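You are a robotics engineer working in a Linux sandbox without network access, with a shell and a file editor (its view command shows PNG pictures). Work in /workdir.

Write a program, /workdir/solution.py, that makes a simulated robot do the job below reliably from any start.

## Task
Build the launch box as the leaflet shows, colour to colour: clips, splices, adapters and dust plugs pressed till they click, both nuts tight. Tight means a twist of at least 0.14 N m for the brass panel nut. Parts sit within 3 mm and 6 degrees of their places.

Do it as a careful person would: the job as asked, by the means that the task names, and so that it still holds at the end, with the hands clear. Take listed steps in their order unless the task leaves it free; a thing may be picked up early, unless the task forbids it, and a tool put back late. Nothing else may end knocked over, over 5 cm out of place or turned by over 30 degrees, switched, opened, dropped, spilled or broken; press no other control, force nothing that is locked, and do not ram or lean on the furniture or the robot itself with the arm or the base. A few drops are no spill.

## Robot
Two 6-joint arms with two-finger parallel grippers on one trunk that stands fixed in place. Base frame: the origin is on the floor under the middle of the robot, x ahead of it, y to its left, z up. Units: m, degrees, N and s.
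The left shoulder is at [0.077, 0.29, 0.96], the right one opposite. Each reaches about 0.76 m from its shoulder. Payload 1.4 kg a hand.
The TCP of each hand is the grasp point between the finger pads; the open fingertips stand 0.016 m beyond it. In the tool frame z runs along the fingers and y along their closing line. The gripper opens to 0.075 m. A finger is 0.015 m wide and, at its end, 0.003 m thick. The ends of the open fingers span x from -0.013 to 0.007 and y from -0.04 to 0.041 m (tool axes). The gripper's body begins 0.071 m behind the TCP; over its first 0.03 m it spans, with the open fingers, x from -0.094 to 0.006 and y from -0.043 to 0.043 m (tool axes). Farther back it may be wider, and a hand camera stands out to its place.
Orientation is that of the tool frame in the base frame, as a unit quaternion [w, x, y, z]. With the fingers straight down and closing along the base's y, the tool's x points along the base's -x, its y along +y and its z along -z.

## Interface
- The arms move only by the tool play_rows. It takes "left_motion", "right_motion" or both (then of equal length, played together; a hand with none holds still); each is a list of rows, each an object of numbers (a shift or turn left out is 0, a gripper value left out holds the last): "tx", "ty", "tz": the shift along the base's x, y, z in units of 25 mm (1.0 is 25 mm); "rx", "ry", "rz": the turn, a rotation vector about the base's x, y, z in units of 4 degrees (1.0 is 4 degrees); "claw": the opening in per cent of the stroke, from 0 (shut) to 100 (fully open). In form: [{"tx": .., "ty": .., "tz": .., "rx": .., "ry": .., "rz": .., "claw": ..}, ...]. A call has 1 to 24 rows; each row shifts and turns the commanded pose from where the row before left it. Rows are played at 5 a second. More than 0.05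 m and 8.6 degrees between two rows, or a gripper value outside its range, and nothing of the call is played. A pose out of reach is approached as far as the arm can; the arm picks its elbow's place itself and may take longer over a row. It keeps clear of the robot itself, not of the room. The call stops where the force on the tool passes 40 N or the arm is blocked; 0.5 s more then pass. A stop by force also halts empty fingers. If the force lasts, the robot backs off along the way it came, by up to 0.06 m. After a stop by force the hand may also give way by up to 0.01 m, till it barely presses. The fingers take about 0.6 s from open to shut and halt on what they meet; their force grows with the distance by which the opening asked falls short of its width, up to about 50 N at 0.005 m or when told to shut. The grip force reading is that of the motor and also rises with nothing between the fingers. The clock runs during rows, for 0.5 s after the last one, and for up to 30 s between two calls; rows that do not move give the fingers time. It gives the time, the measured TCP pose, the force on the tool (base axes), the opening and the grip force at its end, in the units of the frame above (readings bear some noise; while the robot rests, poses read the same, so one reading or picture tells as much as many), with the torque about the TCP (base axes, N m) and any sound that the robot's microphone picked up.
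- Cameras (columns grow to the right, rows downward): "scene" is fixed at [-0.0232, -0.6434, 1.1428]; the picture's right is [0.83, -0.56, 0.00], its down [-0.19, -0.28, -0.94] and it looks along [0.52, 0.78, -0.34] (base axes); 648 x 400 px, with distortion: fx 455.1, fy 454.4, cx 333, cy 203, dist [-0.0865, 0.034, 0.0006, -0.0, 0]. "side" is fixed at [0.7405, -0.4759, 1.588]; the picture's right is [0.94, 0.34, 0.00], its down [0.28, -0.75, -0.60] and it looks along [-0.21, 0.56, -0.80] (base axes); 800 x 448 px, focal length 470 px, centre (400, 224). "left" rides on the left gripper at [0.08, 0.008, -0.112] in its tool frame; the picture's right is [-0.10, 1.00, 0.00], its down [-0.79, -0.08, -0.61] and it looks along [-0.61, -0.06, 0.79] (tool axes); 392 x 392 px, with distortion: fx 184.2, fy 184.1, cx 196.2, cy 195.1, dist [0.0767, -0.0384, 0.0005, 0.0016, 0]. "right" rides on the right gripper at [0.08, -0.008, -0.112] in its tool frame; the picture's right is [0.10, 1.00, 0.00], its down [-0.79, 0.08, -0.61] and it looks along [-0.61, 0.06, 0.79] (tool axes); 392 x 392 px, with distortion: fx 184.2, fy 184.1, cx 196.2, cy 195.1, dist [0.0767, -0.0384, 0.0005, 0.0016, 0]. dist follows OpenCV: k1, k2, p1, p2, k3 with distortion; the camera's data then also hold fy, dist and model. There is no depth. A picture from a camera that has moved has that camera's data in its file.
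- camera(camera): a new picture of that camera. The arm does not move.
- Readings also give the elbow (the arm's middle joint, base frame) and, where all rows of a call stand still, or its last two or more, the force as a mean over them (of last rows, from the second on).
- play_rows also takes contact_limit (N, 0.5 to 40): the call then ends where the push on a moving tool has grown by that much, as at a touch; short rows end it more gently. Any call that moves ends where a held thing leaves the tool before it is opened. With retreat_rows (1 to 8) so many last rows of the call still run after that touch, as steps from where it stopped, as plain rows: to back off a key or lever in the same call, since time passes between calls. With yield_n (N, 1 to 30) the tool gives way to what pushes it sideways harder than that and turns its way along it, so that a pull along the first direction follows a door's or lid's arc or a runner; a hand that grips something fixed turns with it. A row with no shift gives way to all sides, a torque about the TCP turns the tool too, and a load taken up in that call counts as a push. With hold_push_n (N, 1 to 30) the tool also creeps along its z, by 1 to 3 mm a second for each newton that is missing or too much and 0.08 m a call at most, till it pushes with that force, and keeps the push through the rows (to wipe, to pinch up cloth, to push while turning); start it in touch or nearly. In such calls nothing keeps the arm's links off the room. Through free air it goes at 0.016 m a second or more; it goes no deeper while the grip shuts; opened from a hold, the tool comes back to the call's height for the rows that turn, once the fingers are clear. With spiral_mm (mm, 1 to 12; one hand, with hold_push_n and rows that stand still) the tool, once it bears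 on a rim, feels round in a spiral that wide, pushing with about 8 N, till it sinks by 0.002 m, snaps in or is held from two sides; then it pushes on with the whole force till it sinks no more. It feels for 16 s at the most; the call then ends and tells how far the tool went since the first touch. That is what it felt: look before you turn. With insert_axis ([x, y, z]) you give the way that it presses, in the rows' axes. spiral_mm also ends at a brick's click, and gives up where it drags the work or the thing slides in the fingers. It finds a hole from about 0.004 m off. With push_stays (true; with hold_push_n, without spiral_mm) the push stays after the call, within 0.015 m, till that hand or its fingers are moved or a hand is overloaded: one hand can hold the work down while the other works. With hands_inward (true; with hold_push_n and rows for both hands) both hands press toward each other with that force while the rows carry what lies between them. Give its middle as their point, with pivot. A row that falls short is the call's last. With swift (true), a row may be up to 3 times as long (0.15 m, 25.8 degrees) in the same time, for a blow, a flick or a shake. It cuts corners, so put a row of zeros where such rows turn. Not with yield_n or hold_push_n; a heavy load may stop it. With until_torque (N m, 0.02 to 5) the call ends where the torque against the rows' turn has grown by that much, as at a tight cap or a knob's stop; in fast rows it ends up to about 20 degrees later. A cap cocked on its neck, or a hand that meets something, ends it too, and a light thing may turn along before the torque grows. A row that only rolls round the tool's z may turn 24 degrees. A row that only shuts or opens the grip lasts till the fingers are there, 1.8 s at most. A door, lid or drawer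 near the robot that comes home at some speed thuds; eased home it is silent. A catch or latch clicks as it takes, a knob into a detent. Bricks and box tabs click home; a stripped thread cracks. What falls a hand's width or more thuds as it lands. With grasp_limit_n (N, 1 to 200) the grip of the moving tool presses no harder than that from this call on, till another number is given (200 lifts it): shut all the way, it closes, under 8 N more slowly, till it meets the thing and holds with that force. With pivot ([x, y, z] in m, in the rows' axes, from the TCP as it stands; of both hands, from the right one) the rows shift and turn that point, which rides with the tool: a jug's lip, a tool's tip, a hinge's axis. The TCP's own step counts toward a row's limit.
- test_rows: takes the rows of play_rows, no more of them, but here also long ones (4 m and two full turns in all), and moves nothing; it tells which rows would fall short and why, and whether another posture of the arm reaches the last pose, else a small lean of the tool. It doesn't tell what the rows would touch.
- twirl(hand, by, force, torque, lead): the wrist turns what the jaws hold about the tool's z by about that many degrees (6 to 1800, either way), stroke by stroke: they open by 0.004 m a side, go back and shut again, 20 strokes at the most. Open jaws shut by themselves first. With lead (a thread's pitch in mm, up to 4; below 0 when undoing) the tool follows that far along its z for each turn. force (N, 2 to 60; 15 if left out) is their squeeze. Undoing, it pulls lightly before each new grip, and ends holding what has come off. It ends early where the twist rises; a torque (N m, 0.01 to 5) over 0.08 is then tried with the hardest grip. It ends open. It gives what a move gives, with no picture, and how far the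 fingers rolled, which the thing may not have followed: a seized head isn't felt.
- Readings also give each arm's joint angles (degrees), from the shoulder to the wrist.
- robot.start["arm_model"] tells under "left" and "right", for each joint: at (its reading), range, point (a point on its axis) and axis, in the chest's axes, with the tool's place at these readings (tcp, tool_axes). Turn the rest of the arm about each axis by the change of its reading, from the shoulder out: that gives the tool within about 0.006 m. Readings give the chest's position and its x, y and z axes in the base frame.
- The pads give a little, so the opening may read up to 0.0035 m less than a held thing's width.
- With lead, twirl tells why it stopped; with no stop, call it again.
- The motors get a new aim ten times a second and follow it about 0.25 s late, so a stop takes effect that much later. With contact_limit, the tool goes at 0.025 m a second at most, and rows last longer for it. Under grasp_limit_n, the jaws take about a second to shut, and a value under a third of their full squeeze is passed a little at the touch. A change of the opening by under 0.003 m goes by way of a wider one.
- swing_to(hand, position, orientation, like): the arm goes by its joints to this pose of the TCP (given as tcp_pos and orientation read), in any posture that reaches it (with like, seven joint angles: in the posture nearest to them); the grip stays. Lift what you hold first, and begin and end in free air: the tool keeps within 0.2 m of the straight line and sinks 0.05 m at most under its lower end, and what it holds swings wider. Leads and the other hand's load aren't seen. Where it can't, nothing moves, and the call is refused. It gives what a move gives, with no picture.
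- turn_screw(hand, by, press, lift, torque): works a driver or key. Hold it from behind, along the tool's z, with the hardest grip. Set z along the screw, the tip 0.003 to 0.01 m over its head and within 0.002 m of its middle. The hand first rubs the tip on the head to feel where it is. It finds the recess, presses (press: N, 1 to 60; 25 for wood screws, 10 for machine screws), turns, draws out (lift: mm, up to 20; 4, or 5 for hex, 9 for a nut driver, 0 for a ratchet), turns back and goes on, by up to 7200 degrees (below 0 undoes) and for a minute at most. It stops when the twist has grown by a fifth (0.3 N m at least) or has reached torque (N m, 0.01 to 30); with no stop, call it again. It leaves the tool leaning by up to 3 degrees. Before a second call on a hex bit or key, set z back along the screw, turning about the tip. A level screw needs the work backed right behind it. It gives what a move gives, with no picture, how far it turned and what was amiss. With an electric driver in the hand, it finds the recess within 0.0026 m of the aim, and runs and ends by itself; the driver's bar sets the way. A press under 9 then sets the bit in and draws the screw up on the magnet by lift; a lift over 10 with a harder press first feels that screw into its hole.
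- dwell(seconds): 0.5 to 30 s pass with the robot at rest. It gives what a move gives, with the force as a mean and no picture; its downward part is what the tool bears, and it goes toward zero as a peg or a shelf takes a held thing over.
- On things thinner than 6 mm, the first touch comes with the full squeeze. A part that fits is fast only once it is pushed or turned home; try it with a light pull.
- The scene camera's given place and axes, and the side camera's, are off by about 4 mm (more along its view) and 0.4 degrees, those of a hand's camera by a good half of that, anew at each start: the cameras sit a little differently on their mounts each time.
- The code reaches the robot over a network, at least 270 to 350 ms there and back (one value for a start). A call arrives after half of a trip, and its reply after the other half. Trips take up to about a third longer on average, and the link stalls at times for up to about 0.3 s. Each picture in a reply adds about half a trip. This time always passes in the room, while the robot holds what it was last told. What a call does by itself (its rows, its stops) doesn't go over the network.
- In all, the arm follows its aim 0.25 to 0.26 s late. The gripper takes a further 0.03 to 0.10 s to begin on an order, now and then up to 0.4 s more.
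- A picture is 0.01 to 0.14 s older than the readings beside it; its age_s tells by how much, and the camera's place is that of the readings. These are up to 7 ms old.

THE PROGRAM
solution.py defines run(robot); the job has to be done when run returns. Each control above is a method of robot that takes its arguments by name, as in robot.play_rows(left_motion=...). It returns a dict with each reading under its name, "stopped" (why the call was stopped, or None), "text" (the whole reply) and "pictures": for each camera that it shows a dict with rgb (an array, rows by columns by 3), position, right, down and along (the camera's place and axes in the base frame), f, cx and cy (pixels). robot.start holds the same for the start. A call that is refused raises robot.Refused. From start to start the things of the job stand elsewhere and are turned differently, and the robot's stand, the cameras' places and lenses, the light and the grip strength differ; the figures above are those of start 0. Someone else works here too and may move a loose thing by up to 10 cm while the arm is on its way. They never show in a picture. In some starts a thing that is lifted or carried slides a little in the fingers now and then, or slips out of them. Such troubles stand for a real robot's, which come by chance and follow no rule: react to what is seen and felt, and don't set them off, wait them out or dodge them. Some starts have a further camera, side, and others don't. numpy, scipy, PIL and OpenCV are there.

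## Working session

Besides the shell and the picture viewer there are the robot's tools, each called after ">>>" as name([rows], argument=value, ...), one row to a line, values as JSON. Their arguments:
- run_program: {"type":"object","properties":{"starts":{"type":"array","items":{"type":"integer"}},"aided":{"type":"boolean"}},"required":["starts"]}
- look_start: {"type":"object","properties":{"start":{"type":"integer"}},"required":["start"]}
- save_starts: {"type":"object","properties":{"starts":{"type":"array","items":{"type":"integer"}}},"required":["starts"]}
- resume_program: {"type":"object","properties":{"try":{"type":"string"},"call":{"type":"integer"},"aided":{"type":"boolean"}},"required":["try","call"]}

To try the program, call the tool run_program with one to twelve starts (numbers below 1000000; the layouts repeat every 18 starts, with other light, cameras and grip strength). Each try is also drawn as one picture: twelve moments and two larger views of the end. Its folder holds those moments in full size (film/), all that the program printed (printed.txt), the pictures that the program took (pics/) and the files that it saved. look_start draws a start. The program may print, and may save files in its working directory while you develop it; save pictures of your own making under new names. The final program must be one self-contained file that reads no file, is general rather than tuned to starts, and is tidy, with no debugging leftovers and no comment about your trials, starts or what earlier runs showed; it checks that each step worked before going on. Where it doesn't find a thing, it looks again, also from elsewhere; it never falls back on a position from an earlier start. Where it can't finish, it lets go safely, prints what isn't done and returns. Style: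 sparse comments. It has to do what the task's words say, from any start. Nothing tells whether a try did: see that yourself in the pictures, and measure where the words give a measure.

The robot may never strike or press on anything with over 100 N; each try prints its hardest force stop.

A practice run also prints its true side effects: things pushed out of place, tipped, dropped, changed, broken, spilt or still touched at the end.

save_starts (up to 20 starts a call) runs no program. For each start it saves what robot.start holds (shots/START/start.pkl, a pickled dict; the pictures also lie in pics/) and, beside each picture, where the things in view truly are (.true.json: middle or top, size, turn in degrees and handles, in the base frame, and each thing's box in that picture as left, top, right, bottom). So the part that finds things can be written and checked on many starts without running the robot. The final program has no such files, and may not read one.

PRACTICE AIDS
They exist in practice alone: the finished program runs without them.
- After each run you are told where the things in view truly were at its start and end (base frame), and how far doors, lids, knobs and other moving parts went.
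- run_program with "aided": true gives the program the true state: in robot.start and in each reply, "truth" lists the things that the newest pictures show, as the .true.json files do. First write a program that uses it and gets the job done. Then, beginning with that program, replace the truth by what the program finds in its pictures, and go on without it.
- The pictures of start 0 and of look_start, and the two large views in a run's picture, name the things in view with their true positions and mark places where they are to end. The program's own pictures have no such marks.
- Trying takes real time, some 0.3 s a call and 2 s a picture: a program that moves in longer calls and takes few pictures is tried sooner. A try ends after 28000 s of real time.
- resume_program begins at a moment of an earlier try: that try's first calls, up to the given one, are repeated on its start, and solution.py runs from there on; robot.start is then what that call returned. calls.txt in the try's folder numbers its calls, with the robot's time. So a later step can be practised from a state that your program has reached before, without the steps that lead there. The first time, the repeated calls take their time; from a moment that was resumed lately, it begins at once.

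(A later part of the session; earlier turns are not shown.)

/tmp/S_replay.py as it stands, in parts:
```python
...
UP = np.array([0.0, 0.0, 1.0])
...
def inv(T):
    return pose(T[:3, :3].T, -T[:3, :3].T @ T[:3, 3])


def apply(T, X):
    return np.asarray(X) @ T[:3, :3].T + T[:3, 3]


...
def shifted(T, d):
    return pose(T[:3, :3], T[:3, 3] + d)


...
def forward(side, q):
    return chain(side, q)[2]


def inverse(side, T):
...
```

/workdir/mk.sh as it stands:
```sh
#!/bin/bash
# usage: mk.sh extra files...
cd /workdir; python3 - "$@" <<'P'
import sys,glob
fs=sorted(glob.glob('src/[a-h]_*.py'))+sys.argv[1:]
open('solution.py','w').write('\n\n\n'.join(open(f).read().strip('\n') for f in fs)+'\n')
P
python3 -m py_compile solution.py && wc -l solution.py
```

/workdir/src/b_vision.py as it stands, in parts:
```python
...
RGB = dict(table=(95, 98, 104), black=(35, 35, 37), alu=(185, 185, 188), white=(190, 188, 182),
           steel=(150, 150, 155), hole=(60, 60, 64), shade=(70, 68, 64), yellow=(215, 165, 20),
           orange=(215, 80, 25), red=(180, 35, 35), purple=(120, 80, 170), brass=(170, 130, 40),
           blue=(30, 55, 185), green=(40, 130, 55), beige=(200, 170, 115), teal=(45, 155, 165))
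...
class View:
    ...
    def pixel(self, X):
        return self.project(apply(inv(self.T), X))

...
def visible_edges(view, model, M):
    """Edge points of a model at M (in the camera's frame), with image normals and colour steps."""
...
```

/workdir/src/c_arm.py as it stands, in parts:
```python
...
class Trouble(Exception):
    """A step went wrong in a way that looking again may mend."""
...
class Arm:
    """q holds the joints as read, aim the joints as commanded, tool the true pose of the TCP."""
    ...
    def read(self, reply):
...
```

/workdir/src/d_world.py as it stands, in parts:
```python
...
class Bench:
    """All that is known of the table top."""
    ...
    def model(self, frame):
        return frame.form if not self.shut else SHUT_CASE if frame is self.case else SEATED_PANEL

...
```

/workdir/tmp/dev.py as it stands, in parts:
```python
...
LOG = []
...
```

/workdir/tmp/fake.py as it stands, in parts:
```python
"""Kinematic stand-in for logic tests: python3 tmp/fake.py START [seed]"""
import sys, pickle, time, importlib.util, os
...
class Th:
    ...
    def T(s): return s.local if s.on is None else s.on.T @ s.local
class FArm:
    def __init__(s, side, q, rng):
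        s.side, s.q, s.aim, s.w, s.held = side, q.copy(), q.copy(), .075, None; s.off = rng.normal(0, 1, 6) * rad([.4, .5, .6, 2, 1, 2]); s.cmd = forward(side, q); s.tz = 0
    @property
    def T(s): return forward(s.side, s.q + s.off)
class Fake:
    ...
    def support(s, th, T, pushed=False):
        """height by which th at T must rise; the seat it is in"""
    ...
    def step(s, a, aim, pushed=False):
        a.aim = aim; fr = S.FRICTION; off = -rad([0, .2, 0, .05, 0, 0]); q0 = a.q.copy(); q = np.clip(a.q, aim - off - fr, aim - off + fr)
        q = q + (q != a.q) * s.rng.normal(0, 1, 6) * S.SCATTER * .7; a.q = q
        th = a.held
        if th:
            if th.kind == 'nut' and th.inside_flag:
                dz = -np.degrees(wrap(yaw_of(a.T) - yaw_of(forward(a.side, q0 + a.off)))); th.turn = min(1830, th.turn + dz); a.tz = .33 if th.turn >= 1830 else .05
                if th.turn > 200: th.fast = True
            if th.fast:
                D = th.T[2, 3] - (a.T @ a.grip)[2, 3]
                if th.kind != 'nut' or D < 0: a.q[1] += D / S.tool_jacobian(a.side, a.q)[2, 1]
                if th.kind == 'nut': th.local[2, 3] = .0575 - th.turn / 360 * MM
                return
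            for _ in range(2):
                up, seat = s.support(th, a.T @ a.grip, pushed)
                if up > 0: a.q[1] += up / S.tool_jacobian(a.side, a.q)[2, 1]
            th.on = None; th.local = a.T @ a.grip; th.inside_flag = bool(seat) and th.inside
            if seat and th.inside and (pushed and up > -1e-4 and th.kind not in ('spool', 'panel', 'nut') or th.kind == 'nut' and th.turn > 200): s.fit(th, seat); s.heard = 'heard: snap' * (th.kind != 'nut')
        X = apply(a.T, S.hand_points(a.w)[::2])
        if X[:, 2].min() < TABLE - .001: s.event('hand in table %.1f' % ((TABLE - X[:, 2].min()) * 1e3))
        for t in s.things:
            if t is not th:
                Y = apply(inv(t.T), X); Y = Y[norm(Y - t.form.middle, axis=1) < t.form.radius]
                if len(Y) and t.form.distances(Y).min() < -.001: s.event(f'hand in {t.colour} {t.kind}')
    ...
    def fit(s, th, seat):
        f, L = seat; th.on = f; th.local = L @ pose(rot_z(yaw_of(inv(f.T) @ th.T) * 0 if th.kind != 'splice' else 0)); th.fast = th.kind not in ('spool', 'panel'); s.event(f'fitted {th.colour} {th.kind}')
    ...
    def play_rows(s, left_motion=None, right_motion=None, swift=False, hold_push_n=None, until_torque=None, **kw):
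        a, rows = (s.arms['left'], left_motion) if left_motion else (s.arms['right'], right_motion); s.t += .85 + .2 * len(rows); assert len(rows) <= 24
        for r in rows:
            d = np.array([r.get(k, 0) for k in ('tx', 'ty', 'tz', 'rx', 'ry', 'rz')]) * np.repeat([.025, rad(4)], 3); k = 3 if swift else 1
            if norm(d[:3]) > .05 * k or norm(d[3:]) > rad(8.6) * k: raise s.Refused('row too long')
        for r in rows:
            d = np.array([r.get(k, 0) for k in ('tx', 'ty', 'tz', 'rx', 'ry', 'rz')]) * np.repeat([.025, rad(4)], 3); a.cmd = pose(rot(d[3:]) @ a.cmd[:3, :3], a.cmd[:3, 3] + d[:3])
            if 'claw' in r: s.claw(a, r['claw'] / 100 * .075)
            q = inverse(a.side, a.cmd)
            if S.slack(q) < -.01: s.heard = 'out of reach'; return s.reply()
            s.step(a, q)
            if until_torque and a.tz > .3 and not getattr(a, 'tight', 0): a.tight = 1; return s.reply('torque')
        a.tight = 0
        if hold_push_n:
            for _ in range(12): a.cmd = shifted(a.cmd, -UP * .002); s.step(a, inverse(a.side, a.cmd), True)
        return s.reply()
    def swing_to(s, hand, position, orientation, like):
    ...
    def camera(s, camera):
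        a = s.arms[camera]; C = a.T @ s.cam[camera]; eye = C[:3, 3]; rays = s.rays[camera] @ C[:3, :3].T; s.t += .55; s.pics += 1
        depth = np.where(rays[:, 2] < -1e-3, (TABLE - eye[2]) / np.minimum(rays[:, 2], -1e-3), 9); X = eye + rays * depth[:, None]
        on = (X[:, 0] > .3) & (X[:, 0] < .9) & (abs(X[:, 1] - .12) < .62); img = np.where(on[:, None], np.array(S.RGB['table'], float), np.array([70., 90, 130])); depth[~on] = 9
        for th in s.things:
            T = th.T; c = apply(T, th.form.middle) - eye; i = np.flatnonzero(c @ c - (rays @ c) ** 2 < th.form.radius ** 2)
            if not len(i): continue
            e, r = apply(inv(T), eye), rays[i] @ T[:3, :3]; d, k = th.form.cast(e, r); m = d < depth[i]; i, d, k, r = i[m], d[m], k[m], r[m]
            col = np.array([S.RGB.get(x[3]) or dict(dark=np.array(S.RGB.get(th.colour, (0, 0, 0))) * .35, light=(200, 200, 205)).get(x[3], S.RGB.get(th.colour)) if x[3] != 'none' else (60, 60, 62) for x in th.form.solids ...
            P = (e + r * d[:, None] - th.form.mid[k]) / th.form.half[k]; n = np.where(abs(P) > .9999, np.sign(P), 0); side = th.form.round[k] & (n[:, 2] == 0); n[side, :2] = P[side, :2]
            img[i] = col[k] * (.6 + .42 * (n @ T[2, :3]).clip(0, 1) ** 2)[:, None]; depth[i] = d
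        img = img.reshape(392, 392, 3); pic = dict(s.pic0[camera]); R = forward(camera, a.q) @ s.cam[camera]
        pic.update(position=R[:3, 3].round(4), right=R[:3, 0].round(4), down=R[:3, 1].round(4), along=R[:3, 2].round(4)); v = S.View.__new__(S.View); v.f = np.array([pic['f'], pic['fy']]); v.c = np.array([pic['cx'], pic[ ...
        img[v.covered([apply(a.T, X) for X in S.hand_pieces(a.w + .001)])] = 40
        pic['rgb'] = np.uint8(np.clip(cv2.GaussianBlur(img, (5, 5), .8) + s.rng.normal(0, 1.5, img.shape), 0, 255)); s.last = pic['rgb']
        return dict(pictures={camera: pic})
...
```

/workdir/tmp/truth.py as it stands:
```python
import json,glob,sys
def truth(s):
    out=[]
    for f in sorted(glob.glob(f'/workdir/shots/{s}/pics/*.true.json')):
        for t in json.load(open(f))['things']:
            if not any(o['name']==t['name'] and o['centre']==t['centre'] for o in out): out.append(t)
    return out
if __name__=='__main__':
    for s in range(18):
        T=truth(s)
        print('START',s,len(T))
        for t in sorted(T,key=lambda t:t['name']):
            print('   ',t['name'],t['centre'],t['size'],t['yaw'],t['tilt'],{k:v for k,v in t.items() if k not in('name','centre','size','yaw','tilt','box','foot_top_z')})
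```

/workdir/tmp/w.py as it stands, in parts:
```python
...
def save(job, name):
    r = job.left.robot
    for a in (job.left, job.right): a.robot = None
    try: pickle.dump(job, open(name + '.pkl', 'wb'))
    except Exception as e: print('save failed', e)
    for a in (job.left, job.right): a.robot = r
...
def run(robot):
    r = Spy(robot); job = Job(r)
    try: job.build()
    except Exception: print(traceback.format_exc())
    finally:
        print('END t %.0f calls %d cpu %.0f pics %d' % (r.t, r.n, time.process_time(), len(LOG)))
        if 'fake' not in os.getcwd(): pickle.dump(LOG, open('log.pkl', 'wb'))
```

```bash
cd /workdir; python3 - <<'P'
def sub(f,a,b,n=1):
    s=open(f).read(); assert s.count(a)>=1,(f,a); open(f,'w').write(s.replace(a,b) if n==0 else s.replace(a,b,n))
f='tmp/fake.py'
sub(f,"light=(200, 200, 205)","light=(150, 105, 210)")
sub(f,"def T(s): return forward(s.side, s.q + s.off)","def T(s): return forward(s.side, s.q + s.off + s.lash)")
sub(f,"s.cmd = forward(side, q); s.tz = 0","s.cmd = forward(side, q); s.tz = 0; s.lash = np.zeros(6)")
sub(f,"* S.SCATTER * .7; a.q = q\n","* S.SCATTER * .7; a.q = q; a.lash = np.clip(a.lash - (q - q0), -S.BACKLASH, S.BACKLASH)\n")
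P
export OMP_NUM_THREADS=1 OPENBLAS_NUM_THREADS=1; (timeout 550 python3 tmp/fake.py 3 > /tmp/f3.txt 2>&1 &) ; timeout 550 python3 tmp/fake.py 2 > /tmp/f2.txt 2>&1; grep -v -e '-> True' -e inspect /tmp/f2.txt | cut -c1-130 | sed -n '11,150p'; tail -3 /tmp/f2.txt /tmp/f3.txt
```

```text
  200 #111  locate case/None(390,504,0.0 y89 t0)
  217 #123 do yellow spool
  223 #127  take left spool/3(405,228,0.0 y-7 t0) G(c4.4 p0 o72)
            -> width 55.7 grip [ 0.01 -0.18  0.16 -0.06 -0.02  0.01]
  235 #136  fit yellow spool
         touch 1 aim [0. 0.] at [-1.87 -5.71] rot [-1.45  0.41  0.09] sunk 7.5 F [0 0 0] J6 74 yaw 36
   [fake] 249 fitted yellow spool
  251 #147 do orange spool
  257 #151  take left spool/2(390,121,0.0 y-5 t0) G(c5.1 p0 o72)
            -> width 55.1 grip [ 0.2  -0.25  0.01 -0.32 -0.88  0.05]
  270 #160  fit orange spool
         touch 1 aim [0. 0.] at [ 0.2  -3.69] rot [-0.93  0.05 -0.06] sunk 6.8 F [0 0 0] J6 71 yaw 51
   [fake] 290 fitted orange spool
  292 #174 do clip on the yellow spool
  299 #178  take left clip/1(326,110,0.0 y6 t0) G(c3.5 p0 o40)
            -> width 23.4 grip [ 0.07  0.15 -0.02  0.11  0.06  0.24]
  312 #188  fit clip on the yellow spool
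         touch 1 aim [0. 0.] at [-1.99 -1.74] rot [-0.59  0.58  0.02] sunk 5.2 F [0 0 0] J6 81 yaw 28
   [fake] 325 fitted red clip
  ! 196 play_rows None ['heard: snap']
   [fake] 329 hand in red clip
  330 #200 do clip on the orange spool
  339 #204  take left clip/1(395,38,0.0 y-5 t0) G(c2.8 p0 o40)
            -> width 23.7 grip [ 0.19  0.23  0.61 -0.01 -0.08  0.11]
  354 #214  fit clip on the orange spool
         touch 1 aim [0. 0.] at [ 3.04 -0.08] rot [ 0.14 -0.95  0.02] sunk 5.4 F [0 0 0] J6 -77 yaw -148
   [fake] 372 fitted red clip
  ! 223 play_rows None ['heard: snap']
   [fake] 376 hand in red clip
  378 #227 do splice 1
  390 #232  shift splice/7(535,-52,0.0 y21 t0)
  390 #232   take right splice/7(535,-52,0.0 y21 t0) G(c0.7 p20 o22)
             -> width 5.9 grip [-0.24  0.32 -0.08 -0.02 -0.58  0.92]
  403 #242   set_down right 
  426 #254  take left splice/7(359,44,0.0 y40 t0) G(c4.4 p0 o22)
            -> width 5.9 grip [-0.08 -0.12  0.04  0.01 -0.3   0.02]
  438 #264  fit splice 1
         touch 1 aim [0. 0.] at [ 0.2  -0.49] rot [-0.24 -0.12 -0.33] sunk -0.8 F [0 0 0] J6 -61 yaw 180
   [fake] 459 hand in launch case
         touch 2 aim [-0.25  0.5 ] at [-0.32  0.62] rot [-0.17 -0.16  0.05] sunk 0.4 F [0 0 0] J6 -61 yaw -180
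         touch 3 aim [1.   0.25] at [0.74 0.58] rot [-0.36 -0.17 -0.04] sunk 0.3 F [0 0 0] J6 -61 yaw 180
         touch 4 aim [-1.25 -0.75] at [-1.29 -0.52] rot [-0.34 -0.15  0.03] sunk 0.3 F [0 0 0] J6 -61 yaw -180
         touch 5 aim [ 1.  -1.5] at [ 0.72 -1.18] rot [-0.6  -0.33  0.19] sunk 0.4 F [0 0 0] J6 -61 yaw -180
         touch 6 aim [-1.    1.75] at [-1.09  1.52] rot [-0.04 -0.01  0.43] sunk -0.9 F [0 0 0] J6 -61 yaw -180
         touch 7 aim [1.75 1.  ] at [2.02 0.48] rot [-0.59 -0.31  0.08] sunk -0.9 F [0 0 0] J6 -61 yaw -180
         touch 8 aim [-1. -2.] at [-1.08 -1.85] rot [-0.55 -0.31  0.08] sunk 0.3 F [0 0 0] J6 -61 yaw -180
         touch 9 aim [0.75 2.25] at [0.6  2.64] rot [-0.11  0.03 -0.43] sunk 0.2 F [0 0 0] J6 -60 yaw 180
         touch 10 aim [ 1.75 -1.75] at [ 1.81 -1.61] rot [-0.83 -0.46  0.12] sunk 0.2 F [0 0 0] J6 -61 yaw -180
         touch 11 aim [-2.25  0.5 ] at [-2.42  0.64] rot [-0.03  0.01  0.02] sunk 0.4 F [0 0 0] J6 -61 yaw -180
         touch 12 aim [1.75 1.75] at [1.86 1.48] rot [-0.4  -0.15 -0.02] sunk -0.8 F [0 0 0] J6 -60 yaw 180
         touch 13 aim [-2.  -1.5] at [-1.93 -1.85] rot [-0.5  -0.29  0.22] sunk -0.7 F [0 0 0] J6 -61 yaw -180
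         touch 14 aim [ 0.5 -2.5] at [ 0.49 -2.27] rot [-0.69 -0.4   0.09] sunk 0.4 F [0 0 0] J6 -61 yaw -180
Trying again: the splice does not go in.
  556 #349 recover 
  559 #351  set_down left 
  581 #364 do splice 1
  585 #368  take left splice/7(384,78,0.0 y32 t0) G(c4.3 p0 o22)
            -> width 5.9 grip [-0.58 -0.07 -0.52  0.01 -0.24 -0.74]
  598 #378  fit splice 1
         touch 1 aim [0. 0.] at [-0.11  0.21] rot [ 0.27 -0.22 -0.19] sunk 0.6 F [0 0 0] J6 -61 yaw -179
         touch 2 aim [ 0.25 -0.5 ] at [ 0.14 -0.39] rot [-0.42 -0.42 -0.06] sunk 0.3 F [0 0 0] J6 -62 yaw -179
         touch 3 aim [0.5 1. ] at [0.74 0.94] rot [-0.35 -0.44 -0.37] sunk -0.7 F [0 0 0] J6 -61 yaw -180
         touch 4 aim [-1.25 -0.5 ] at [-1.02 -0.84] rot [-0.41 -0.42  0.15] sunk -0.7 F [0 0 0] J6 -62 yaw -179
         touch 5 aim [ 1.5 -1. ] at [ 1.23 -0.65] rot [-0.51 -0.58  0.32] sunk 0.4 F [0 0 0] J6 -62 yaw -179
         touch 6 aim [-1.25  1.25] at [-1.32  1.13] rot [ 0.1  -0.2   0.36] sunk -0.5 F [0 0 0] J6 -62 yaw -179
         touch 7 aim [ 0.25 -2.  ] at [ 0.18 -1.83] rot [-0.64 -0.62  0.11] sunk 0.3 F [0 0 0] J6 -62 yaw -179
         touch 8 aim [1.25 1.75] at [1.01 2.16] rot [ 0.01 -0.27 -0.05] sunk 0.5 F [0 0 0] J6 -61 yaw -179
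         touch 9 aim [-2.25 -0.5 ] at [-2.34 -0.23] rot [-0.07 -0.31  0.42] sunk 0.4 F [0 0 0] J6 -62 yaw -179
         touch 10 aim [2.25 0.  ] at [1.97 0.04] rot [-0.43 -0.54 -0.05] sunk 0.4 F [0 0 0] J6 -61 yaw -179
         touch 11 aim [-1.25  2.  ] at [-1.43  2.01] rot [ 0.14 -0.19 -0.04] sunk -0.6 F [0 0 0] J6 -62 yaw -179
         touch 12 aim [-1.5  -2.25] at [-1.45 -2.6 ] rot [-0.56 -0.63  0.04] sunk -0.6 F [0 0 0] J6 -62 yaw -179
         touch 13 aim [ 2. -2.] at [ 1.95 -1.99] rot [-0.8  -0.72  0.09] sunk 0.4 F [0 0 0] J6 -62 yaw -179
         touch 14 aim [2.25 1.75] at [1.98 2.22] rot [-0.14 -0.33 -0.01] sunk 0.4 F [0 0 0] J6 -61 yaw -179
Trying again: the splice does not go in.
  725 #469 recover 
  728 #471  set_down left 
  748 #482 do splice 1
  753 #486  take left splice/7(355,42,0.0 y24 t0) G(c4.3 p0 o22)
            -> width 6.1 grip [-0.33 -0.16  0.59  0.01 -0.23 -0.09]
  765 #496  fit splice 1
         touch 1 aim [0. 0.] at [0.06 0.07] rot [-0.01  0.08 -0.05] sunk 0.3 F [0 0 0] J6 -61 yaw -180
         touch 2 aim [-0.25 -0.25] at [-0.58 -0.13] rot [-0.12  0.06  0.44] sunk 0.3 F [0 0 0] J6 -61 yaw -179
         touch 3 aim [1. 0.] at [0.97 0.37] rot [-0.22 -0.04  0.06] sunk 0.3 F [0 0 0] J6 -61 yaw -180
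         touch 4 aim [ 0.25 -1.5 ] at [-0.03 -1.2 ] rot [-0.44 -0.18  0.03] sunk 0.2 F [0 0 0] J6 -61 yaw -180
         touch 5 aim [-0.75  1.5 ] at [-1.03  1.71] rot [ 0.18  0.2  -0.01] sunk 0.3 F [0 0 0] J6 -61 yaw -180
         touch 6 aim [ 1.75 -1.  ] at [ 1.85 -1.09] rot [-0.58 -0.23  0.11] sunk 0.3 F [0 0 0] J6 -61 yaw -180
         touch 7 aim [-2.  -0.5] at [-1.97 -0.29] rot [-0.05  0.06  0.12] sunk 0.4 F [0 0 0] J6 -61 yaw -180
         touch 8 aim [1.25 1.75] at [1.1  1.89] rot [ 0.    0.09 -0.27] sunk 0.4 F [0 0 0] J6 -60 yaw 180
         touch 9 aim [-1. -2.] at [-1.16 -1.98] rot [-0.3  -0.12  0.42] sunk 0.4 F [0 0 0] J6 -62 yaw -179
         touch 10 aim [2.25 0.75] at [2.38 0.42] rot [-0.52 -0.19 -0.84] sunk -0.8 F [0 0 0] J6 -60 yaw 179
         touch 11 aim [ 1.   -2.25] at [ 0.95 -2.27] rot [-0.79 -0.42 -0.68] sunk 0.3 F [0 0 0] J6 -60 yaw 179
         touch 12 aim [-1.75  1.5 ] at [-1.63  1.34] rot [0.19 0.22 0.15] sunk -0.8 F [0 0 0] J6 -61 yaw -180
         touch 13 aim [0.5 2. ] at [0.55 1.79] rot [-0.07  0.1  -0.05] sunk -0.8 F [0 0 0] J6 -61 yaw -180
         touch 14 aim [-2.25 -1.5 ] at [-1.67 -2.31] rot [-0.42 -0.14  0.08] sunk -0.7 F [0 0 0] J6 -61 yaw -180
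Trying again: the splice does not go in.
  889 #584 recover 
  892 #586  set_down left 
  914 #599 do splice 1
  919 #603  take left splice/7(416,135,0.0 y79 t0) G(c4.3 p0 o22)
            -> width 6.1 grip [ 0.14  0.14 -0.03 -0.    0.36 -0.64]
  931 #613  fit splice 1
         touch 1 aim [0. 0.] at [-0.15  0.28] rot [ 0.13  0.28 -1.01] sunk -0.6 F [0 0 0] J6 -61 yaw 180
         touch 2 aim [-0.25  0.5 ] at [-0.03 -0.41] rot [0.02 0.12 0.7 ] sunk -0.4 F [0 0 0] J6 -62 yaw -179
         touch 3 aim [-1.  -0.5] at [1.17 0.12] rot [ 0.12  0.19 -0.03] sunk 0.5 F [0 0 0] J6 -62 yaw -179
         touch 4 aim [ 1.25 -0.5 ] at [-1.1   0.21] rot [ 0.42  0.37 -0.01] sunk 0.4 F [0 0 0] J6 -61 yaw -179
         touch 5 aim [0.   1.75] at [-0.23 -1.68] rot [ 0.11  0.2  -0.61] sunk -0.5 F [0 0 0] J6 -61 yaw -180
         touch 6 aim [-0.25 -1.75] at [0.27 1.78] rot [0.42 0.37 0.54] sunk 0.6 F [0 0 0] J6 -62 yaw -179
         touch 7 aim [-1.75  1.25] at [ 1.73 -1.21] rot [-0.03  0.06 -0.23] sunk -0.7 F [0 0 0] J6 -61 yaw -180
         touch 8 aim [2.   0.75] at [-1.96 -0.32] rot [ 0.6   0.47 -0.83] sunk -0.5 F [0 0 0] J6 -60 yaw 180
         touch 9 aim [ 1.5  -1.75] at [-1.27  1.58] rot [0.64 0.51 0.3 ] sunk 0.4 F [0 0 0] J6 -62 yaw -179
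         touch 10 aim [-2.   -1.25] at [2.28 1.01] rot [0.25 0.25 0.05] sunk 0.4 F [0 0 0] J6 -62 yaw -179
         touch 11 aim [1.5 2. ] at [-1.56 -1.93] rot [ 0.14  0.2  -0.01] sunk -0.6 F [0 0 0] J6 -61 yaw -179
         touch 12 aim [-1.25  2.25] at [ 0.95 -1.69] rot [-0.01  0.04  0.01] sunk -0.6 F [0 0 0] J6 -62 yaw -179
         touch 13 aim [-1.25 -2.25] at [1.04 2.76] rot [0.57 0.46 0.1 ] sunk -0.4 F [0 0 0] J6 -62 yaw -179
         touch 14 aim [ 2.25 -1.75] at [-2.08  1.64] rot [0.71 0.57 0.1 ] sunk 0.5 F [0 0 0] J6 -61 yaw -179
Trying again: the splice does not go in.
 1053 #700 recover 
 1056 #702  set_down left 
 1075 #713 do splice 1
 1080 #717  take left splice/7(384,94,0.0 y13 t0) G(c4.3 p0 o22)
            -> width 5.9 grip [-0.02 -0.12 -0.02  0.   -0.75 -0.41]
 1093 #727  fit splice 1
         touch 1 aim [0. 0.] at [ 0.12 -0.02] rot [-0.08 -0.06 -0.1 ] sunk -0.7 F [0 0 0] J6 -61 yaw -180
         touch 2 aim [-0.25  0.  ] at [-0.44  0.44] rot [-0.06 -0.11  0.08] sunk 0.5 F [0 0 0] J6 -61 yaw -180
         touch 3 aim [ 0.5 -1. ] at [ 0.22 -0.64] rot [-0.41 -0.23 -0.01] sunk 0.3 F [0 0 0] J6 -61 yaw -180
         touch 4 aim [1.25 1.  ] at [1.09 1.15] rot [-0.19 -0.15 -0.03] sunk 0.3 F [0 0 0] J6 -61 yaw -180
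         touch 5 aim [-1.5  -0.75] at [-1.6 -0.4] rot [-0.14 -0.12  0.02] sunk 0.4 F [0 0 0] J6 -61 yaw -180
         touch 6 aim [ 1.5  -1.25] at [ 1.62 -1.08] rot [-0.64 -0.36  0.11] sunk 0.2 F [0 0 0] J6 -61 yaw -179
         touch 7 aim [-1.    1.75] at [-0.76  1.55] rot [ 0.04  0.04 -0.01] sunk -0.7 F [0 0 0] J6 -61 yaw -180
         touch 8 aim [-0.5 -2. ] at [-0.37 -1.93] rot [-0.52 -0.3   0.2 ] sunk 0.3 F [0 0 0] J6 -62 yaw -179
         touch 9 aim [2. 1.] at [1.98 1.37] rot [-0.24 -0.18  0.03] sunk 0.4 F [0 0 0] J6 -61 yaw -180
         touch 10 aim [-2.    1.25] at [-1.87  1.18] rot [ 0.07  0.01 -0.07] sunk -0.8 F [0 0 0] J6 -61 yaw -180
         touch 11 aim [-2.   -1.75] at [-1.54 -2.1 ] rot [-0.63 -0.38 -0.59] sunk -0.8 F [0 0 0] J6 -61 yaw 180
         touch 12 aim [ 1.75 -1.75] at [ 1.87 -1.58] rot [-0.72 -0.45  0.  ] sunk 0.3 F [0 0 0] J6 -61 yaw -180
         touch 13 aim [0.25 2.5 ] at [-0.    2.76] rot [0.34 0.19 0.53] sunk 0.5 F [0 0 0] J6 -61 yaw -179
         touch 14 aim [2.25 0.25] at [2.08 0.44] rot [-0.38 -0.29 -0.17] sunk 0.5 F [0 0 0] J6 -61 yaw -180
Trying again: the splice does not go in.
 1218 #817 recover 
 1220 #819  set_down left 
 1239 #830 do splice 1tail: option used in invalid context -- 3
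```

```bash
cd /workdir; python3 - <<'P'
def sub(f,a,b,n=1):
    s=open(f).read(); assert s.count(a)>=1,(f,a); open(f,'w').write(s.replace(a,b) if n==0 else s.replace(a,b,n))
f='tmp/fake.py'
sub(f,"""        if hold_push_n:
            for _ in range(12): a.cmd = shifted(a.cmd, -UP * .002); s.step(a, inverse(a.side, a.cmd), True)
""","""        if hold_push_n and a.held:
            th = a.held; up, seat = s.support(th, th.T, True)
            if seat: s.fit(th, seat); s.heard = 'heard: snap'; a.q = inverse(a.side, shifted(a.T, UP * min(up, 0))) - a.off - a.lash
""")
P
export OMP_NUM_THREADS=1 OPENBLAS_NUM_THREADS=1; pkill -f fake.py; (timeout 550 python3 tmp/fake.py 3 > /tmp/f3.txt 2>&1 &) ; timeout 550 python3 tmp/fake.py 2 > /tmp/f2.txt 2>&1; grep -v -e '-> ' -e inspect /tmp/f2.txt | cut -c1-120 | sed -n '34,120p'; tail -n 3 /tmp/f2.txt /tmp/f3.txt
```

```text
  392 #234   take right splice/7(535,-52,0.0 y21 t0) G(c0.7 p20 o22)
  405 #244   set_down right 
  428 #256  take left splice/7(358,43,0.0 y39 t0) G(c4.4 p0 o22)
  440 #266  fit splice 1
         touch 1 aim [0. 0.] at [0.09 0.09] rot [ 0.09  0.03 -0.51] sunk 0.3 F [0 0 0] J6 -61 yaw -180
   [fake] 458 fitted purple splice
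  ! 276 play_rows None ['heard: snap']
  464 #280 do splice 2
  473 #284  shift splice/7(429,-43,0.0 y97 t0)
  473 #284   take right splice/7(429,-43,0.0 y97 t0) G(c0.2 p10 o22)
  496 #296   set_down right 
  520 #309  take left splice/7(363,55,0.0 y58 t0) G(c3.6 p0 o22)
  536 #319  fit splice 2
         touch 1 aim [0. 0.] at [-0.03 -0.43] rot [-0.02 -0.14 -0.08] sunk 0.4 F [0 0 0] J6 -54 yaw -179
  ! 328 play_rows None ['heard: snap']
  559 #332 do panel
  559 #332  locate panel/None(536,313,0.0 y-94 t0)
Trying again: the case is not where it was.
  565 #336 recover 
  570 #339 do panel
  570 #339  locate panel/None(536,312,0.0 y-94 t0)
Trying again: the case is not where it was.
  575 #343 recover 
  580 #346 do panel
  580 #346  locate panel/None(536,312,0.0 y-94 t0)
Trying again: the case is not where it was.
  586 #350 recover 
  590 #353 do panel
  590 #353  locate panel/None(536,313,0.0 y-94 t0)
Trying again: the case is not where it was.
  596 #357 recover 
  601 #360 do panel
  601 #360  locate panel/None(536,313,0.0 y-94 t0)
Trying again: the case is not where it was.
  606 #364 recover 
  611 #367 do panel
  611 #367  locate panel/None(536,313,0.0 y-94 t0)
Trying again: the case is not where it was.
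  617 #371 recover 
  622 #374 do panel
  622 #374  locate panel/None(536,313,0.0 y-94 t0)
Trying again: the case is not where it was.
  627 #378 recover 
  632 #381 do panel
  632 #381  locate panel/None(536,313,0.0 y-94 t0)
Giving up: the case is not where it was.
Not done: panel, nut 1, nut 2, blue adapter, green adapter, beige adapter, teal adapter, blue dust plug, green dust plug
END t 642 calls 387 cpu 40 pics 128
FAKE 2 sim 642 real 45 pics 128 fitted 6 tight [False, False] hits []
==> /tmp/f2.txt <==
Not done: panel, nut 1, nut 2, blue adapter, green adapter, beige adapter, teal adapter, blue dust plug, green dust plug, beige dust plug, teal dust plug
END t 642 calls 387 cpu 40 pics 128
FAKE 2 sim 642 real 45 pics 128 fitted 6 tight [False, False] hits []

==> /tmp/f3.txt <==
```

```bash
cd /workdir; cat >> tmp/w.py <<'P'
JOB = []
def overlay(job, view, k=2):
    img = cv2.resize(np.uint8(view.rgb), None, fx=k, fy=k, interpolation=cv2.INTER_CUBIC); b = job.bench
    def dots(uv, c):
        for u, v in (uv + .5) * k - .5: cv2.circle(img, (int(u * 16), int(v * 16)), 10, c, -1, cv2.LINE_AA, 4)
    for f in b.frames:
        try: dots(view.pixel(apply(f.T, visible_edges(view, b.model(f), inv(view.T) @ f.T)[0])), (0, 255, 0))
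        except Exception: pass
    for p in b.parts:
        if (p.centre - view.T[:3, 3]) @ view.T[:3, 2] > .03: dots(view.pixel(p.hull), (255, 255, 255) if p.on else (255, 0, 255))
    return img
_ti = Trouble.__init__
def ti(self, *a):
    _ti(self, *a)
    if JOB and VIEW:
        n = JOB[0].left.robot.n; cv2.imwrite('trouble_%d.png' % n, overlay(JOB[0], VIEW[0])[..., ::-1]); save(JOB[0], 'tr_%d' % n)
Trouble.__init__ = ti
VIEW = []
_look2 = Arm.look
def look2(a):
    v = _look2(a); VIEW[:] = [v]; LOG[-1]['tag'] = '%s %s' % (a.robot.tag, sys._getframe(1).f_code.co_name)
    if JOB: LOG[-1]['things'] = [(t.kind, t.hue, t.T.copy(), 'held' if t.held else t.on and t.on.kind) for t in JOB[0].bench.frames + JOB[0].bench.parts]
    return v
Arm.look = look2
_spot = Bench.spot
def spot(b, view, frame, *a, **k):
    out = _spot(b, view, frame, *a, **k)
    if hasattr(view, 'index'): LOG[view.index].setdefault('spot', []).append((frame.kind, out[0], out[1]))
    if out[1] < .68 and sys._getframe(1).f_code.co_name != 'calibrate' and sys._getframe(2).f_code.co_name != 'search': print('            weak %s %.2f pic %d' % (frame.kind, out[1], view.index))
    return out
Bench.spot = spot
P
sed -i 's/r = Spy(robot); job = Job(r)/r = Spy(robot); job = Job(r); JOB.append(job)/' tmp/w.py
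./mk.sh tmp/dev.py tmp/w.py; export OMP_NUM_THREADS=1 OPENBLAS_NUM_THREADS=1; timeout 550 python3 tmp/fake.py 2 > /tmp/f2.txt 2>&1; grep -e weak /tmp/f2.txt | head -20; ls /tmp/fake2/trouble*; tail -n 30 /tmp/f3.txt | cut -c1-150
```

```text
2316 solution.py
            weak case 0.64 pic 73
            weak case 0.61 pic 74
            weak case 0.59 pic 75
            weak case 0.67 pic 82
            weak case 0.66 pic 83
            weak case 0.55 pic 113
            weak case 0.53 pic 115
            weak case 0.55 pic 117
            weak case 0.54 pic 119
            weak case 0.51 pic 121
            weak case 0.49 pic 123
            weak case 0.54 pic 125
            weak case 0.53 pic 127
/tmp/fake2/trouble_336.png
/tmp/fake2/trouble_343.png
/tmp/fake2/trouble_350.png
/tmp/fake2/trouble_357.png
/tmp/fake2/trouble_364.png
/tmp/fake2/trouble_371.png
/tmp/fake2/trouble_378.png
/tmp/fake2/trouble_385.png
  634 #385 do panel
  634 #385  locate panel/None(581,395,0.0 y-66 t0)
Trying again: the case is not where it was.
  640 #389 recover 
  644 #392 do panel
  644 #392  locate panel/None(581,395,0.0 y-66 t0)
Trying again: the case is not where it was.
  650 #396 recover 
  655 #399 do panel
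  655 #399  locate panel/None(581,395,0.0 y-66 t0)
Trying again: the case is not where it was.
  661 #403 recover 
  666 #406 do panel
  666 #406  locate panel/None(581,396,0.0 y-66 t0)
Trying again: the case is not where it was.
  672 #410 recover 
  677 #413 do panel
  677 #413  locate panel/None(581,395,0.0 y-66 t0)
Trying again: the case is not where it was.
  683 #417 recover 
  688 #420 do panel
  688 #420  locate panel/None(581,395,0.0 y-66 t0)
Trying again: the case is not where it was.
  694 #424 recover 
  698 #427 do panel
  698 #427  locate panel/None(581,395,0.0 y-66 t0)
Giving up: the case is not where it was.
Not done: panel, nut 1, nut 2, blue adapter, green adapter, beige adapter, teal adapter, blue dust plug, green dust plug, beige dust plug, teal dust p
END t 709 calls 433 cpu 44 pics 139
FAKE 3 sim 709 real 59 pics 139 fitted 6 tight [False, False] hits []
```

View /tmp/fake2/trouble_336.png

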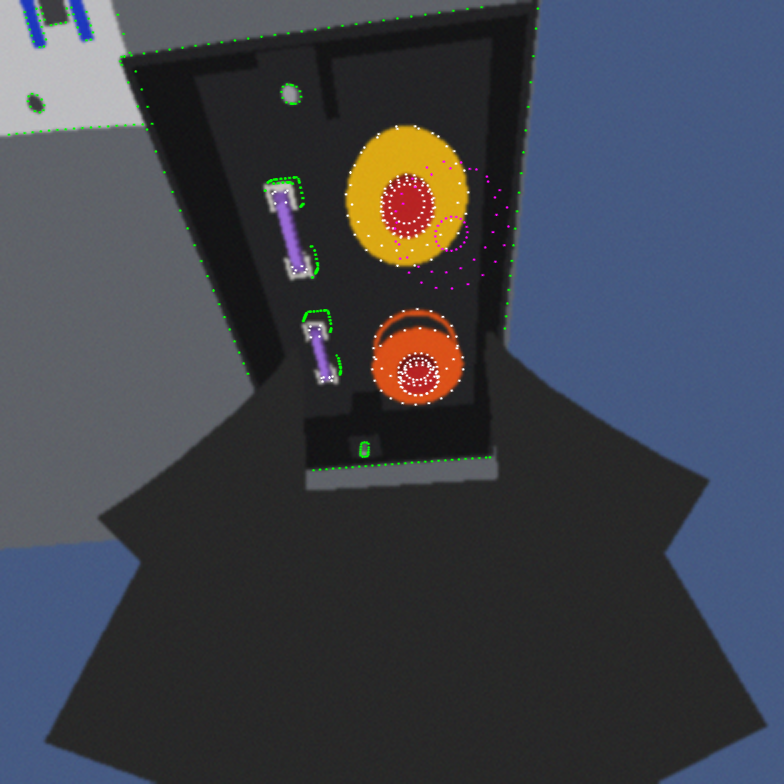

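```bash
cd /workdir; python3 - <<'P'
def sub(f,a,b,n=1):
    s=open(f).read(); assert s.count(a)>=1,(f,a); open(f,'w').write(s.replace(a,b) if n==0 else s.replace(a,b,n))
f='tmp/fake.py'
sub(f,"col = np.array([S.RGB.get(x[3]) or","col = np.array([dict(S.RGB, shade=(115, 113, 108)).get(x[3]) or")
P
export OMP_NUM_THREADS=1 OPENBLAS_NUM_THREADS=1; (timeout 550 python3 tmp/fake.py 3 > /tmp/f3.txt 2>&1 &) ; timeout 550 python3 tmp/fake.py 2 > /tmp/f2.txt 2>&1; grep -v -e '-> ' -e inspect /tmp/f2.txt | cut -c1-120 | sed -n '/do panel/,$p' | head -90; tail -n 3 /tmp/f2.txt /tmp/f3.txt
```

```text
  552 #330 do panel
  552 #330  locate panel/None(536,313,0.0 y-94 t0)
  558 #334  take left panel/None(536,313,0.0 y-94 t0) G(c2.3 p0 o29)
  572 #343  fit panel
         touch 1 aim [0. 0.] at [-1.39  2.34] rot [0.08 0.31 0.06] sunk 10.4 F [0 0 0] J6 -53 yaw -180
   [fake] 591 fitted port panel
  593 #357 do nut 1
  602 #362  shift nut/3(407,-188,0.0 y6 t0)
  602 #362   take right nut/3(407,-188,0.0 y6 t0) G(c0.1 p0 o37)
  614 #371   set_down right 
  638 #383  take left nut/3(339,2,0.0 y-7 t0) G(c0.9 p0 o37)
  655 #394  fit nut 1
         touch 1 aim [0. 0.] at [-0.15 -0.  ] rot [ 0.11  0.15 -1.35] sunk -0.4 F [0 0 0] J6 -99 yaw -146
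         touch 2 aim [-0.5  0. ] at [0.95 0.52] rot [-0.36 -0.64  0.1 ] sunk 0.3 F [0 0 0] J6 -100 yaw -145
  712 #420   tighten case/None(391,504,0.0 y89 t0) 
   [fake] 714 hand in table 171.0
   [fake] 719 hand in table 184.7
   [fake] 719 hand in table 188.0
   [fake] 719 hand in table 180.2
   [fake] 719 hand in table 161.0
   [fake] 719 hand in table 140.8
   [fake] 719 hand in table 120.6
   [fake] 719 hand in table 78.6
   [fake] 719 hand in table 40.3
   [fake] 719 hand in launch case
   [fake] 719 hand in yellow spool
   [fake] 719 hand in table 8.1
   [fake] 719 hand in launch case
Trying again: the nut has come off its stud.
  726 #429 recover 
  726 #429 do nut 1
  738 #435  shift nut/3(615,-98,0.0 y-3 t0)
  738 #435   take right nut/3(615,-98,0.0 y-3 t0) G(c1.4 p28 o37)
  750 #445   set_down right 
  775 #457  take left nut/3(370,78,0.0 y-4 t0) G(c0.5 p0 o37)
  788 #467  fit nut 1
         touch 1 aim [0. 0.] at [0.04 0.17] rot [ 0.08 -0.06  0.04] sunk -0.2 F [0 0 0] J6 -98 yaw -147
         touch 2 aim [ 0.  -0.5] at [-0.1  -0.02] rot [ 0.6  -0.   -0.09] sunk 0.3 F [0 0 0] J6 -98 yaw -147
  837 #489   tighten case/None(391,504,0.0 y89 t0) 
   [fake] 840 hand in table 172.8
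   [fake] 845 hand in table 181.6
   [fake] 845 hand in table 187.3
   [fake] 845 hand in table 182.5
   [fake] 845 hand in table 166.3
   [fake] 845 hand in table 146.8
   [fake] 845 hand in table 128.4
   [fake] 845 hand in table 89.4
   [fake] 845 hand in table 52.0
   [fake] 845 hand in launch case
   [fake] 845 hand in yellow spool
   [fake] 845 hand in table 18.9
   [fake] 845 hand in launch case
Trying again: the nut has come off its stud.
  855 #500 recover 
  855 #500 do nut 1
  870 #509  search 
  966 #559  search 
Trying again: no loose nut of that colour is to be seen.
 1055 #607 recover 
 1060 #610 do nut 1
 1060 #610  search 
 1150 #658  search 
Trying again: no loose nut of that colour is to be seen.
 1240 #706 recover 
 1245 #709 do nut 1
 1245 #709  search 
 1334 #757  search 
Trying again: no loose nut of that colour is to be seen.
 1423 #805 recover 
 1428 #808 do nut 1
 1428 #808  search 
 1515 #854  search 
Trying again: no loose nut of that colour is to be seen.
 1604 #902 recover 
 1609 #905 do nut 1
 1609 #905  search 
 1699 #953  search 
Trying again: no loose nut of that colour is to be seen.
 1788 #1001 recover 
 1793 #1004 do nut 1
 1793 #1004  search 
 1882 #1052  search 
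Giving up: no loose nut of that colour is to be seen.
Not done: nut 1, nut 2, blue adapter, green adapter, beige adapter, teal adapter, blue dust plug, green dust plug, beige
END t 1978 calls 1102 cpu 112 pics 435
FAKE 2 sim 1978 real 144 pics 435 fitted 7 tight [np.False_, np.False_] hits ['hand in launch case', 'hand in yellow spo
==> /tmp/f2.txt <==
Not done: nut 1, nut 2, blue adapter, green adapter, beige adapter, teal adapter, blue dust plug, green dust plug, beige dust plug, teal dust plug
END t 1978 calls 1102 cpu 112 pics 435
FAKE 2 sim 1978 real 144 pics 435 fitted 7 tight [np.False_, np.False_] hits ['hand in launch case', 'hand in yellow spool']

==> /tmp/f3.txt <==
Not done: nut 1, nut 2, blue adapter, green adapter, beige adapter, teal adapter, blue dust plug, green dust plug, beige dust plug, teal dust plug
END t 2119 calls 1191 cpu 114 pics 464
FAKE 3 sim 2119 real 139 pics 464 fitted 7 tight [np.False_, np.False_] hits ['hand in launch case', 'hand in yellow spool']
```

```bash
cd /workdir; python3 - <<'P'
def sub(f,a,b,n=1):
    s=open(f).read(); assert s.count(a)>=1,(f,a); open(f,'w').write(s.replace(a,b) if n==0 else s.replace(a,b,n))
f='tmp/fake.py'
sub(f,"                if th.turn > 200: th.fast = True\n","")
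P
export OMP_NUM_THREADS=1 OPENBLAS_NUM_THREADS=1; (timeout 550 python3 tmp/fake.py 3 > /tmp/f3.txt 2>&1 &) ; timeout 550 python3 tmp/fake.py 2 > /tmp/f2.txt 2>&1; grep -v -e '-> ' -e inspect /tmp/f2.txt | cut -c1-120 | sed -n '/fit nut 1/,$p' | head -70; tail -n 2 /tmp/f2.txt /tmp/f3.txt
```

```text
  655 #394  fit nut 1
         touch 1 aim [0. 0.] at [-0.15 -0.  ] rot [ 0.11  0.15 -1.35] sunk -0.4 F [0 0 0] J6 -99 yaw -146
         touch 2 aim [-0.5  0. ] at [0.95 0.52] rot [-0.36 -0.64  0.1 ] sunk 0.3 F [0 0 0] J6 -100 yaw -145
   [fake] 704 fitted brass nut
         touch 3 aim [ 0.25 -0.75] at [ 2.45 -1.41] rot [-0.65 -1.12  0.3 ] sunk 7.3 F [0 0 0] J6 -100 yaw -145
         touch 4 aim [ 0.25 -0.75] at [ 2.51 -1.62] rot [-1.19 -1.69 -0.05] sunk 7.4 F [0 0 0] J6 -100 yaw -145
         touch 5 aim [ 0.25 -0.75] at [ 2.09 -1.39] rot [-0.81 -0.93  0.01] sunk 7.2 F [0 0 0] J6 -100 yaw -145
         touch 6 aim [ 0.25 -0.75] at [ 2.62 -1.62] rot [-0.96 -1.06 -3.85] sunk 7.7 F [0 0 0] J6 -96 yaw -149
         touch 7 aim [ 0.25 -0.75] at [ 2.78 -1.99] rot [-0.54 -1.05 -0.03] sunk 7.9 F [0 0 0] J6 -100 yaw -145
         touch 8 aim [ 0.25 -0.75] at [ 2.37 -1.67] rot [-1.   -1.51  0.04] sunk 7.3 F [0 0 0] J6 -100 yaw -145
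         touch 9 aim [ 0.25 -0.75] at [ 1.92 -0.94] rot [-0.65 -0.95  0.03] sunk 7.4 F [0 0 0] J6 -100 yaw -145
         touch 10 aim [ 0.25 -0.75] at [ 2.14 -1.55] rot [-0.73 -1.19 -3.39] sunk 7.3 F [0 0 0] J6 -97 yaw -148
         touch 11 aim [ 0.25 -0.75] at [ 2.12 -1.47] rot [-0.83 -1.37 -7.03] sunk 7.1 F [0 0 0] J6 -93 yaw -152
         touch 12 aim [ 0.25 -0.75] at [ 2.28 -1.77] rot [-0.56 -1.01  0.07] sunk 7.4 F [0 0 0] J6 -100 yaw -145
         touch 13 aim [ 0.25 -0.75] at [ 2.43 -1.36] rot [-0.71 -1.1  -2.45] sunk 7.8 F [0 0 0] J6 -98 yaw -148
         touch 14 aim [ 0.25 -0.75] at [ 2.65 -1.59] rot [-1.4  -2.04  0.11] sunk 7.5 F [0 0 0] J6 -100 yaw -145
Trying again: the nut does not go in.
 1086 #584 recover 
 1088 #586  set_down left 
 1109 #597 do nut 1
 1127 #607  shift nut/3(615,-98,0.0 y-1 t0)
 1127 #607   take right nut/3(615,-98,0.0 y-1 t0) G(c1.3 p36 o37)
 1140 #617   set_down right 
 1166 #630  take left nut/3(400,95,0.0 y9 t0) G(c0.9 p0 o37)
 1180 #640  fit nut 1
Trying again: the nut has moved in the fingers.
 1190 #643 recover 
 1194 #645  set_down left 
 1212 #655 do nut 1
 1217 #659  take left nut/3(407,117,0.0 y0 t0) G(c0.5 p0 o37)
 1229 #669  fit nut 1
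Trying again: the nut has moved in the fingers.
 1239 #672 recover 
 1242 #674  set_down left 
 1259 #684 do nut 1
 1266 #688  take left nut/3(438,186,0.0 y-2 t0) G(c0.6 p0 o37)
 1281 #698  fit nut 1
Trying again: the nut has moved in the fingers.
 1289 #701 recover 
 1292 #703  set_down left 
 1312 #714 do nut 1
 1318 #718  take left nut/3(338,26,0.0 y1 t0) G(c0.7 p0 o37)
 1329 #727  fit nut 1
Trying again: the nut has moved in the fingers.
 1336 #730 recover 
 1340 #732  set_down left 
 1357 #742 do nut 1
 1362 #746  take left nut/3(451,293,0.0 y6 t0) G(c0.5 p0 o37)
 1376 #757  fit nut 1
Trying again: the nut has moved in the fingers.
 1383 #760 recover 
 1386 #762  set_down left 
 1404 #772 do nut 1
 1411 #776  take left nut/3(451,254,0.0 y-3 t0) G(c1.5 p0 o37)
 1425 #786  fit nut 1
Trying again: the nut has moved in the fingers.
 1432 #789 recover 
 1436 #791  set_down left 
 1452 #801 do nut 1
 1459 #805  take left nut/3(453,300,0.0 y-5 t0) G(c0.9 p0 o37)
 1473 #815  fit nut 1
Giving up: the nut has moved in the fingers.
Not done: nut 1, nut 2, blue adapter, green adapter, beige adapter, teal adapter, blue dust plug, green dust plug, beige
   [fake] 1484 dropped nut from 85
END t 1486 calls 820 cpu 46 pics 214
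FAKE 2 sim 1486 real 46 pics 214 fitted 8 tight [False, np.False_] hits ['dropped nut from 85']
==> /tmp/f2.txt <==
END t 1486 calls 820 cpu 46 pics 214
FAKE 2 sim 1486 real 46 pics 214 fitted 8 tight [False, np.False_] hits ['dropped nut from 85']

==> /tmp/f3.txt <==
         touch 9 aim [-1.  0.] at [-1.4   3.33] rot [ 1.43  0.32 -0.76] sunk 7.3 F [0 0 0] J6 -99 yaw -140
         touch 10 aim [-1.  0.] at [-1.58  3.9 ] rot [1.15 0.14 0.06] sunk 7.8 F [0 0 0] J6 -100
```

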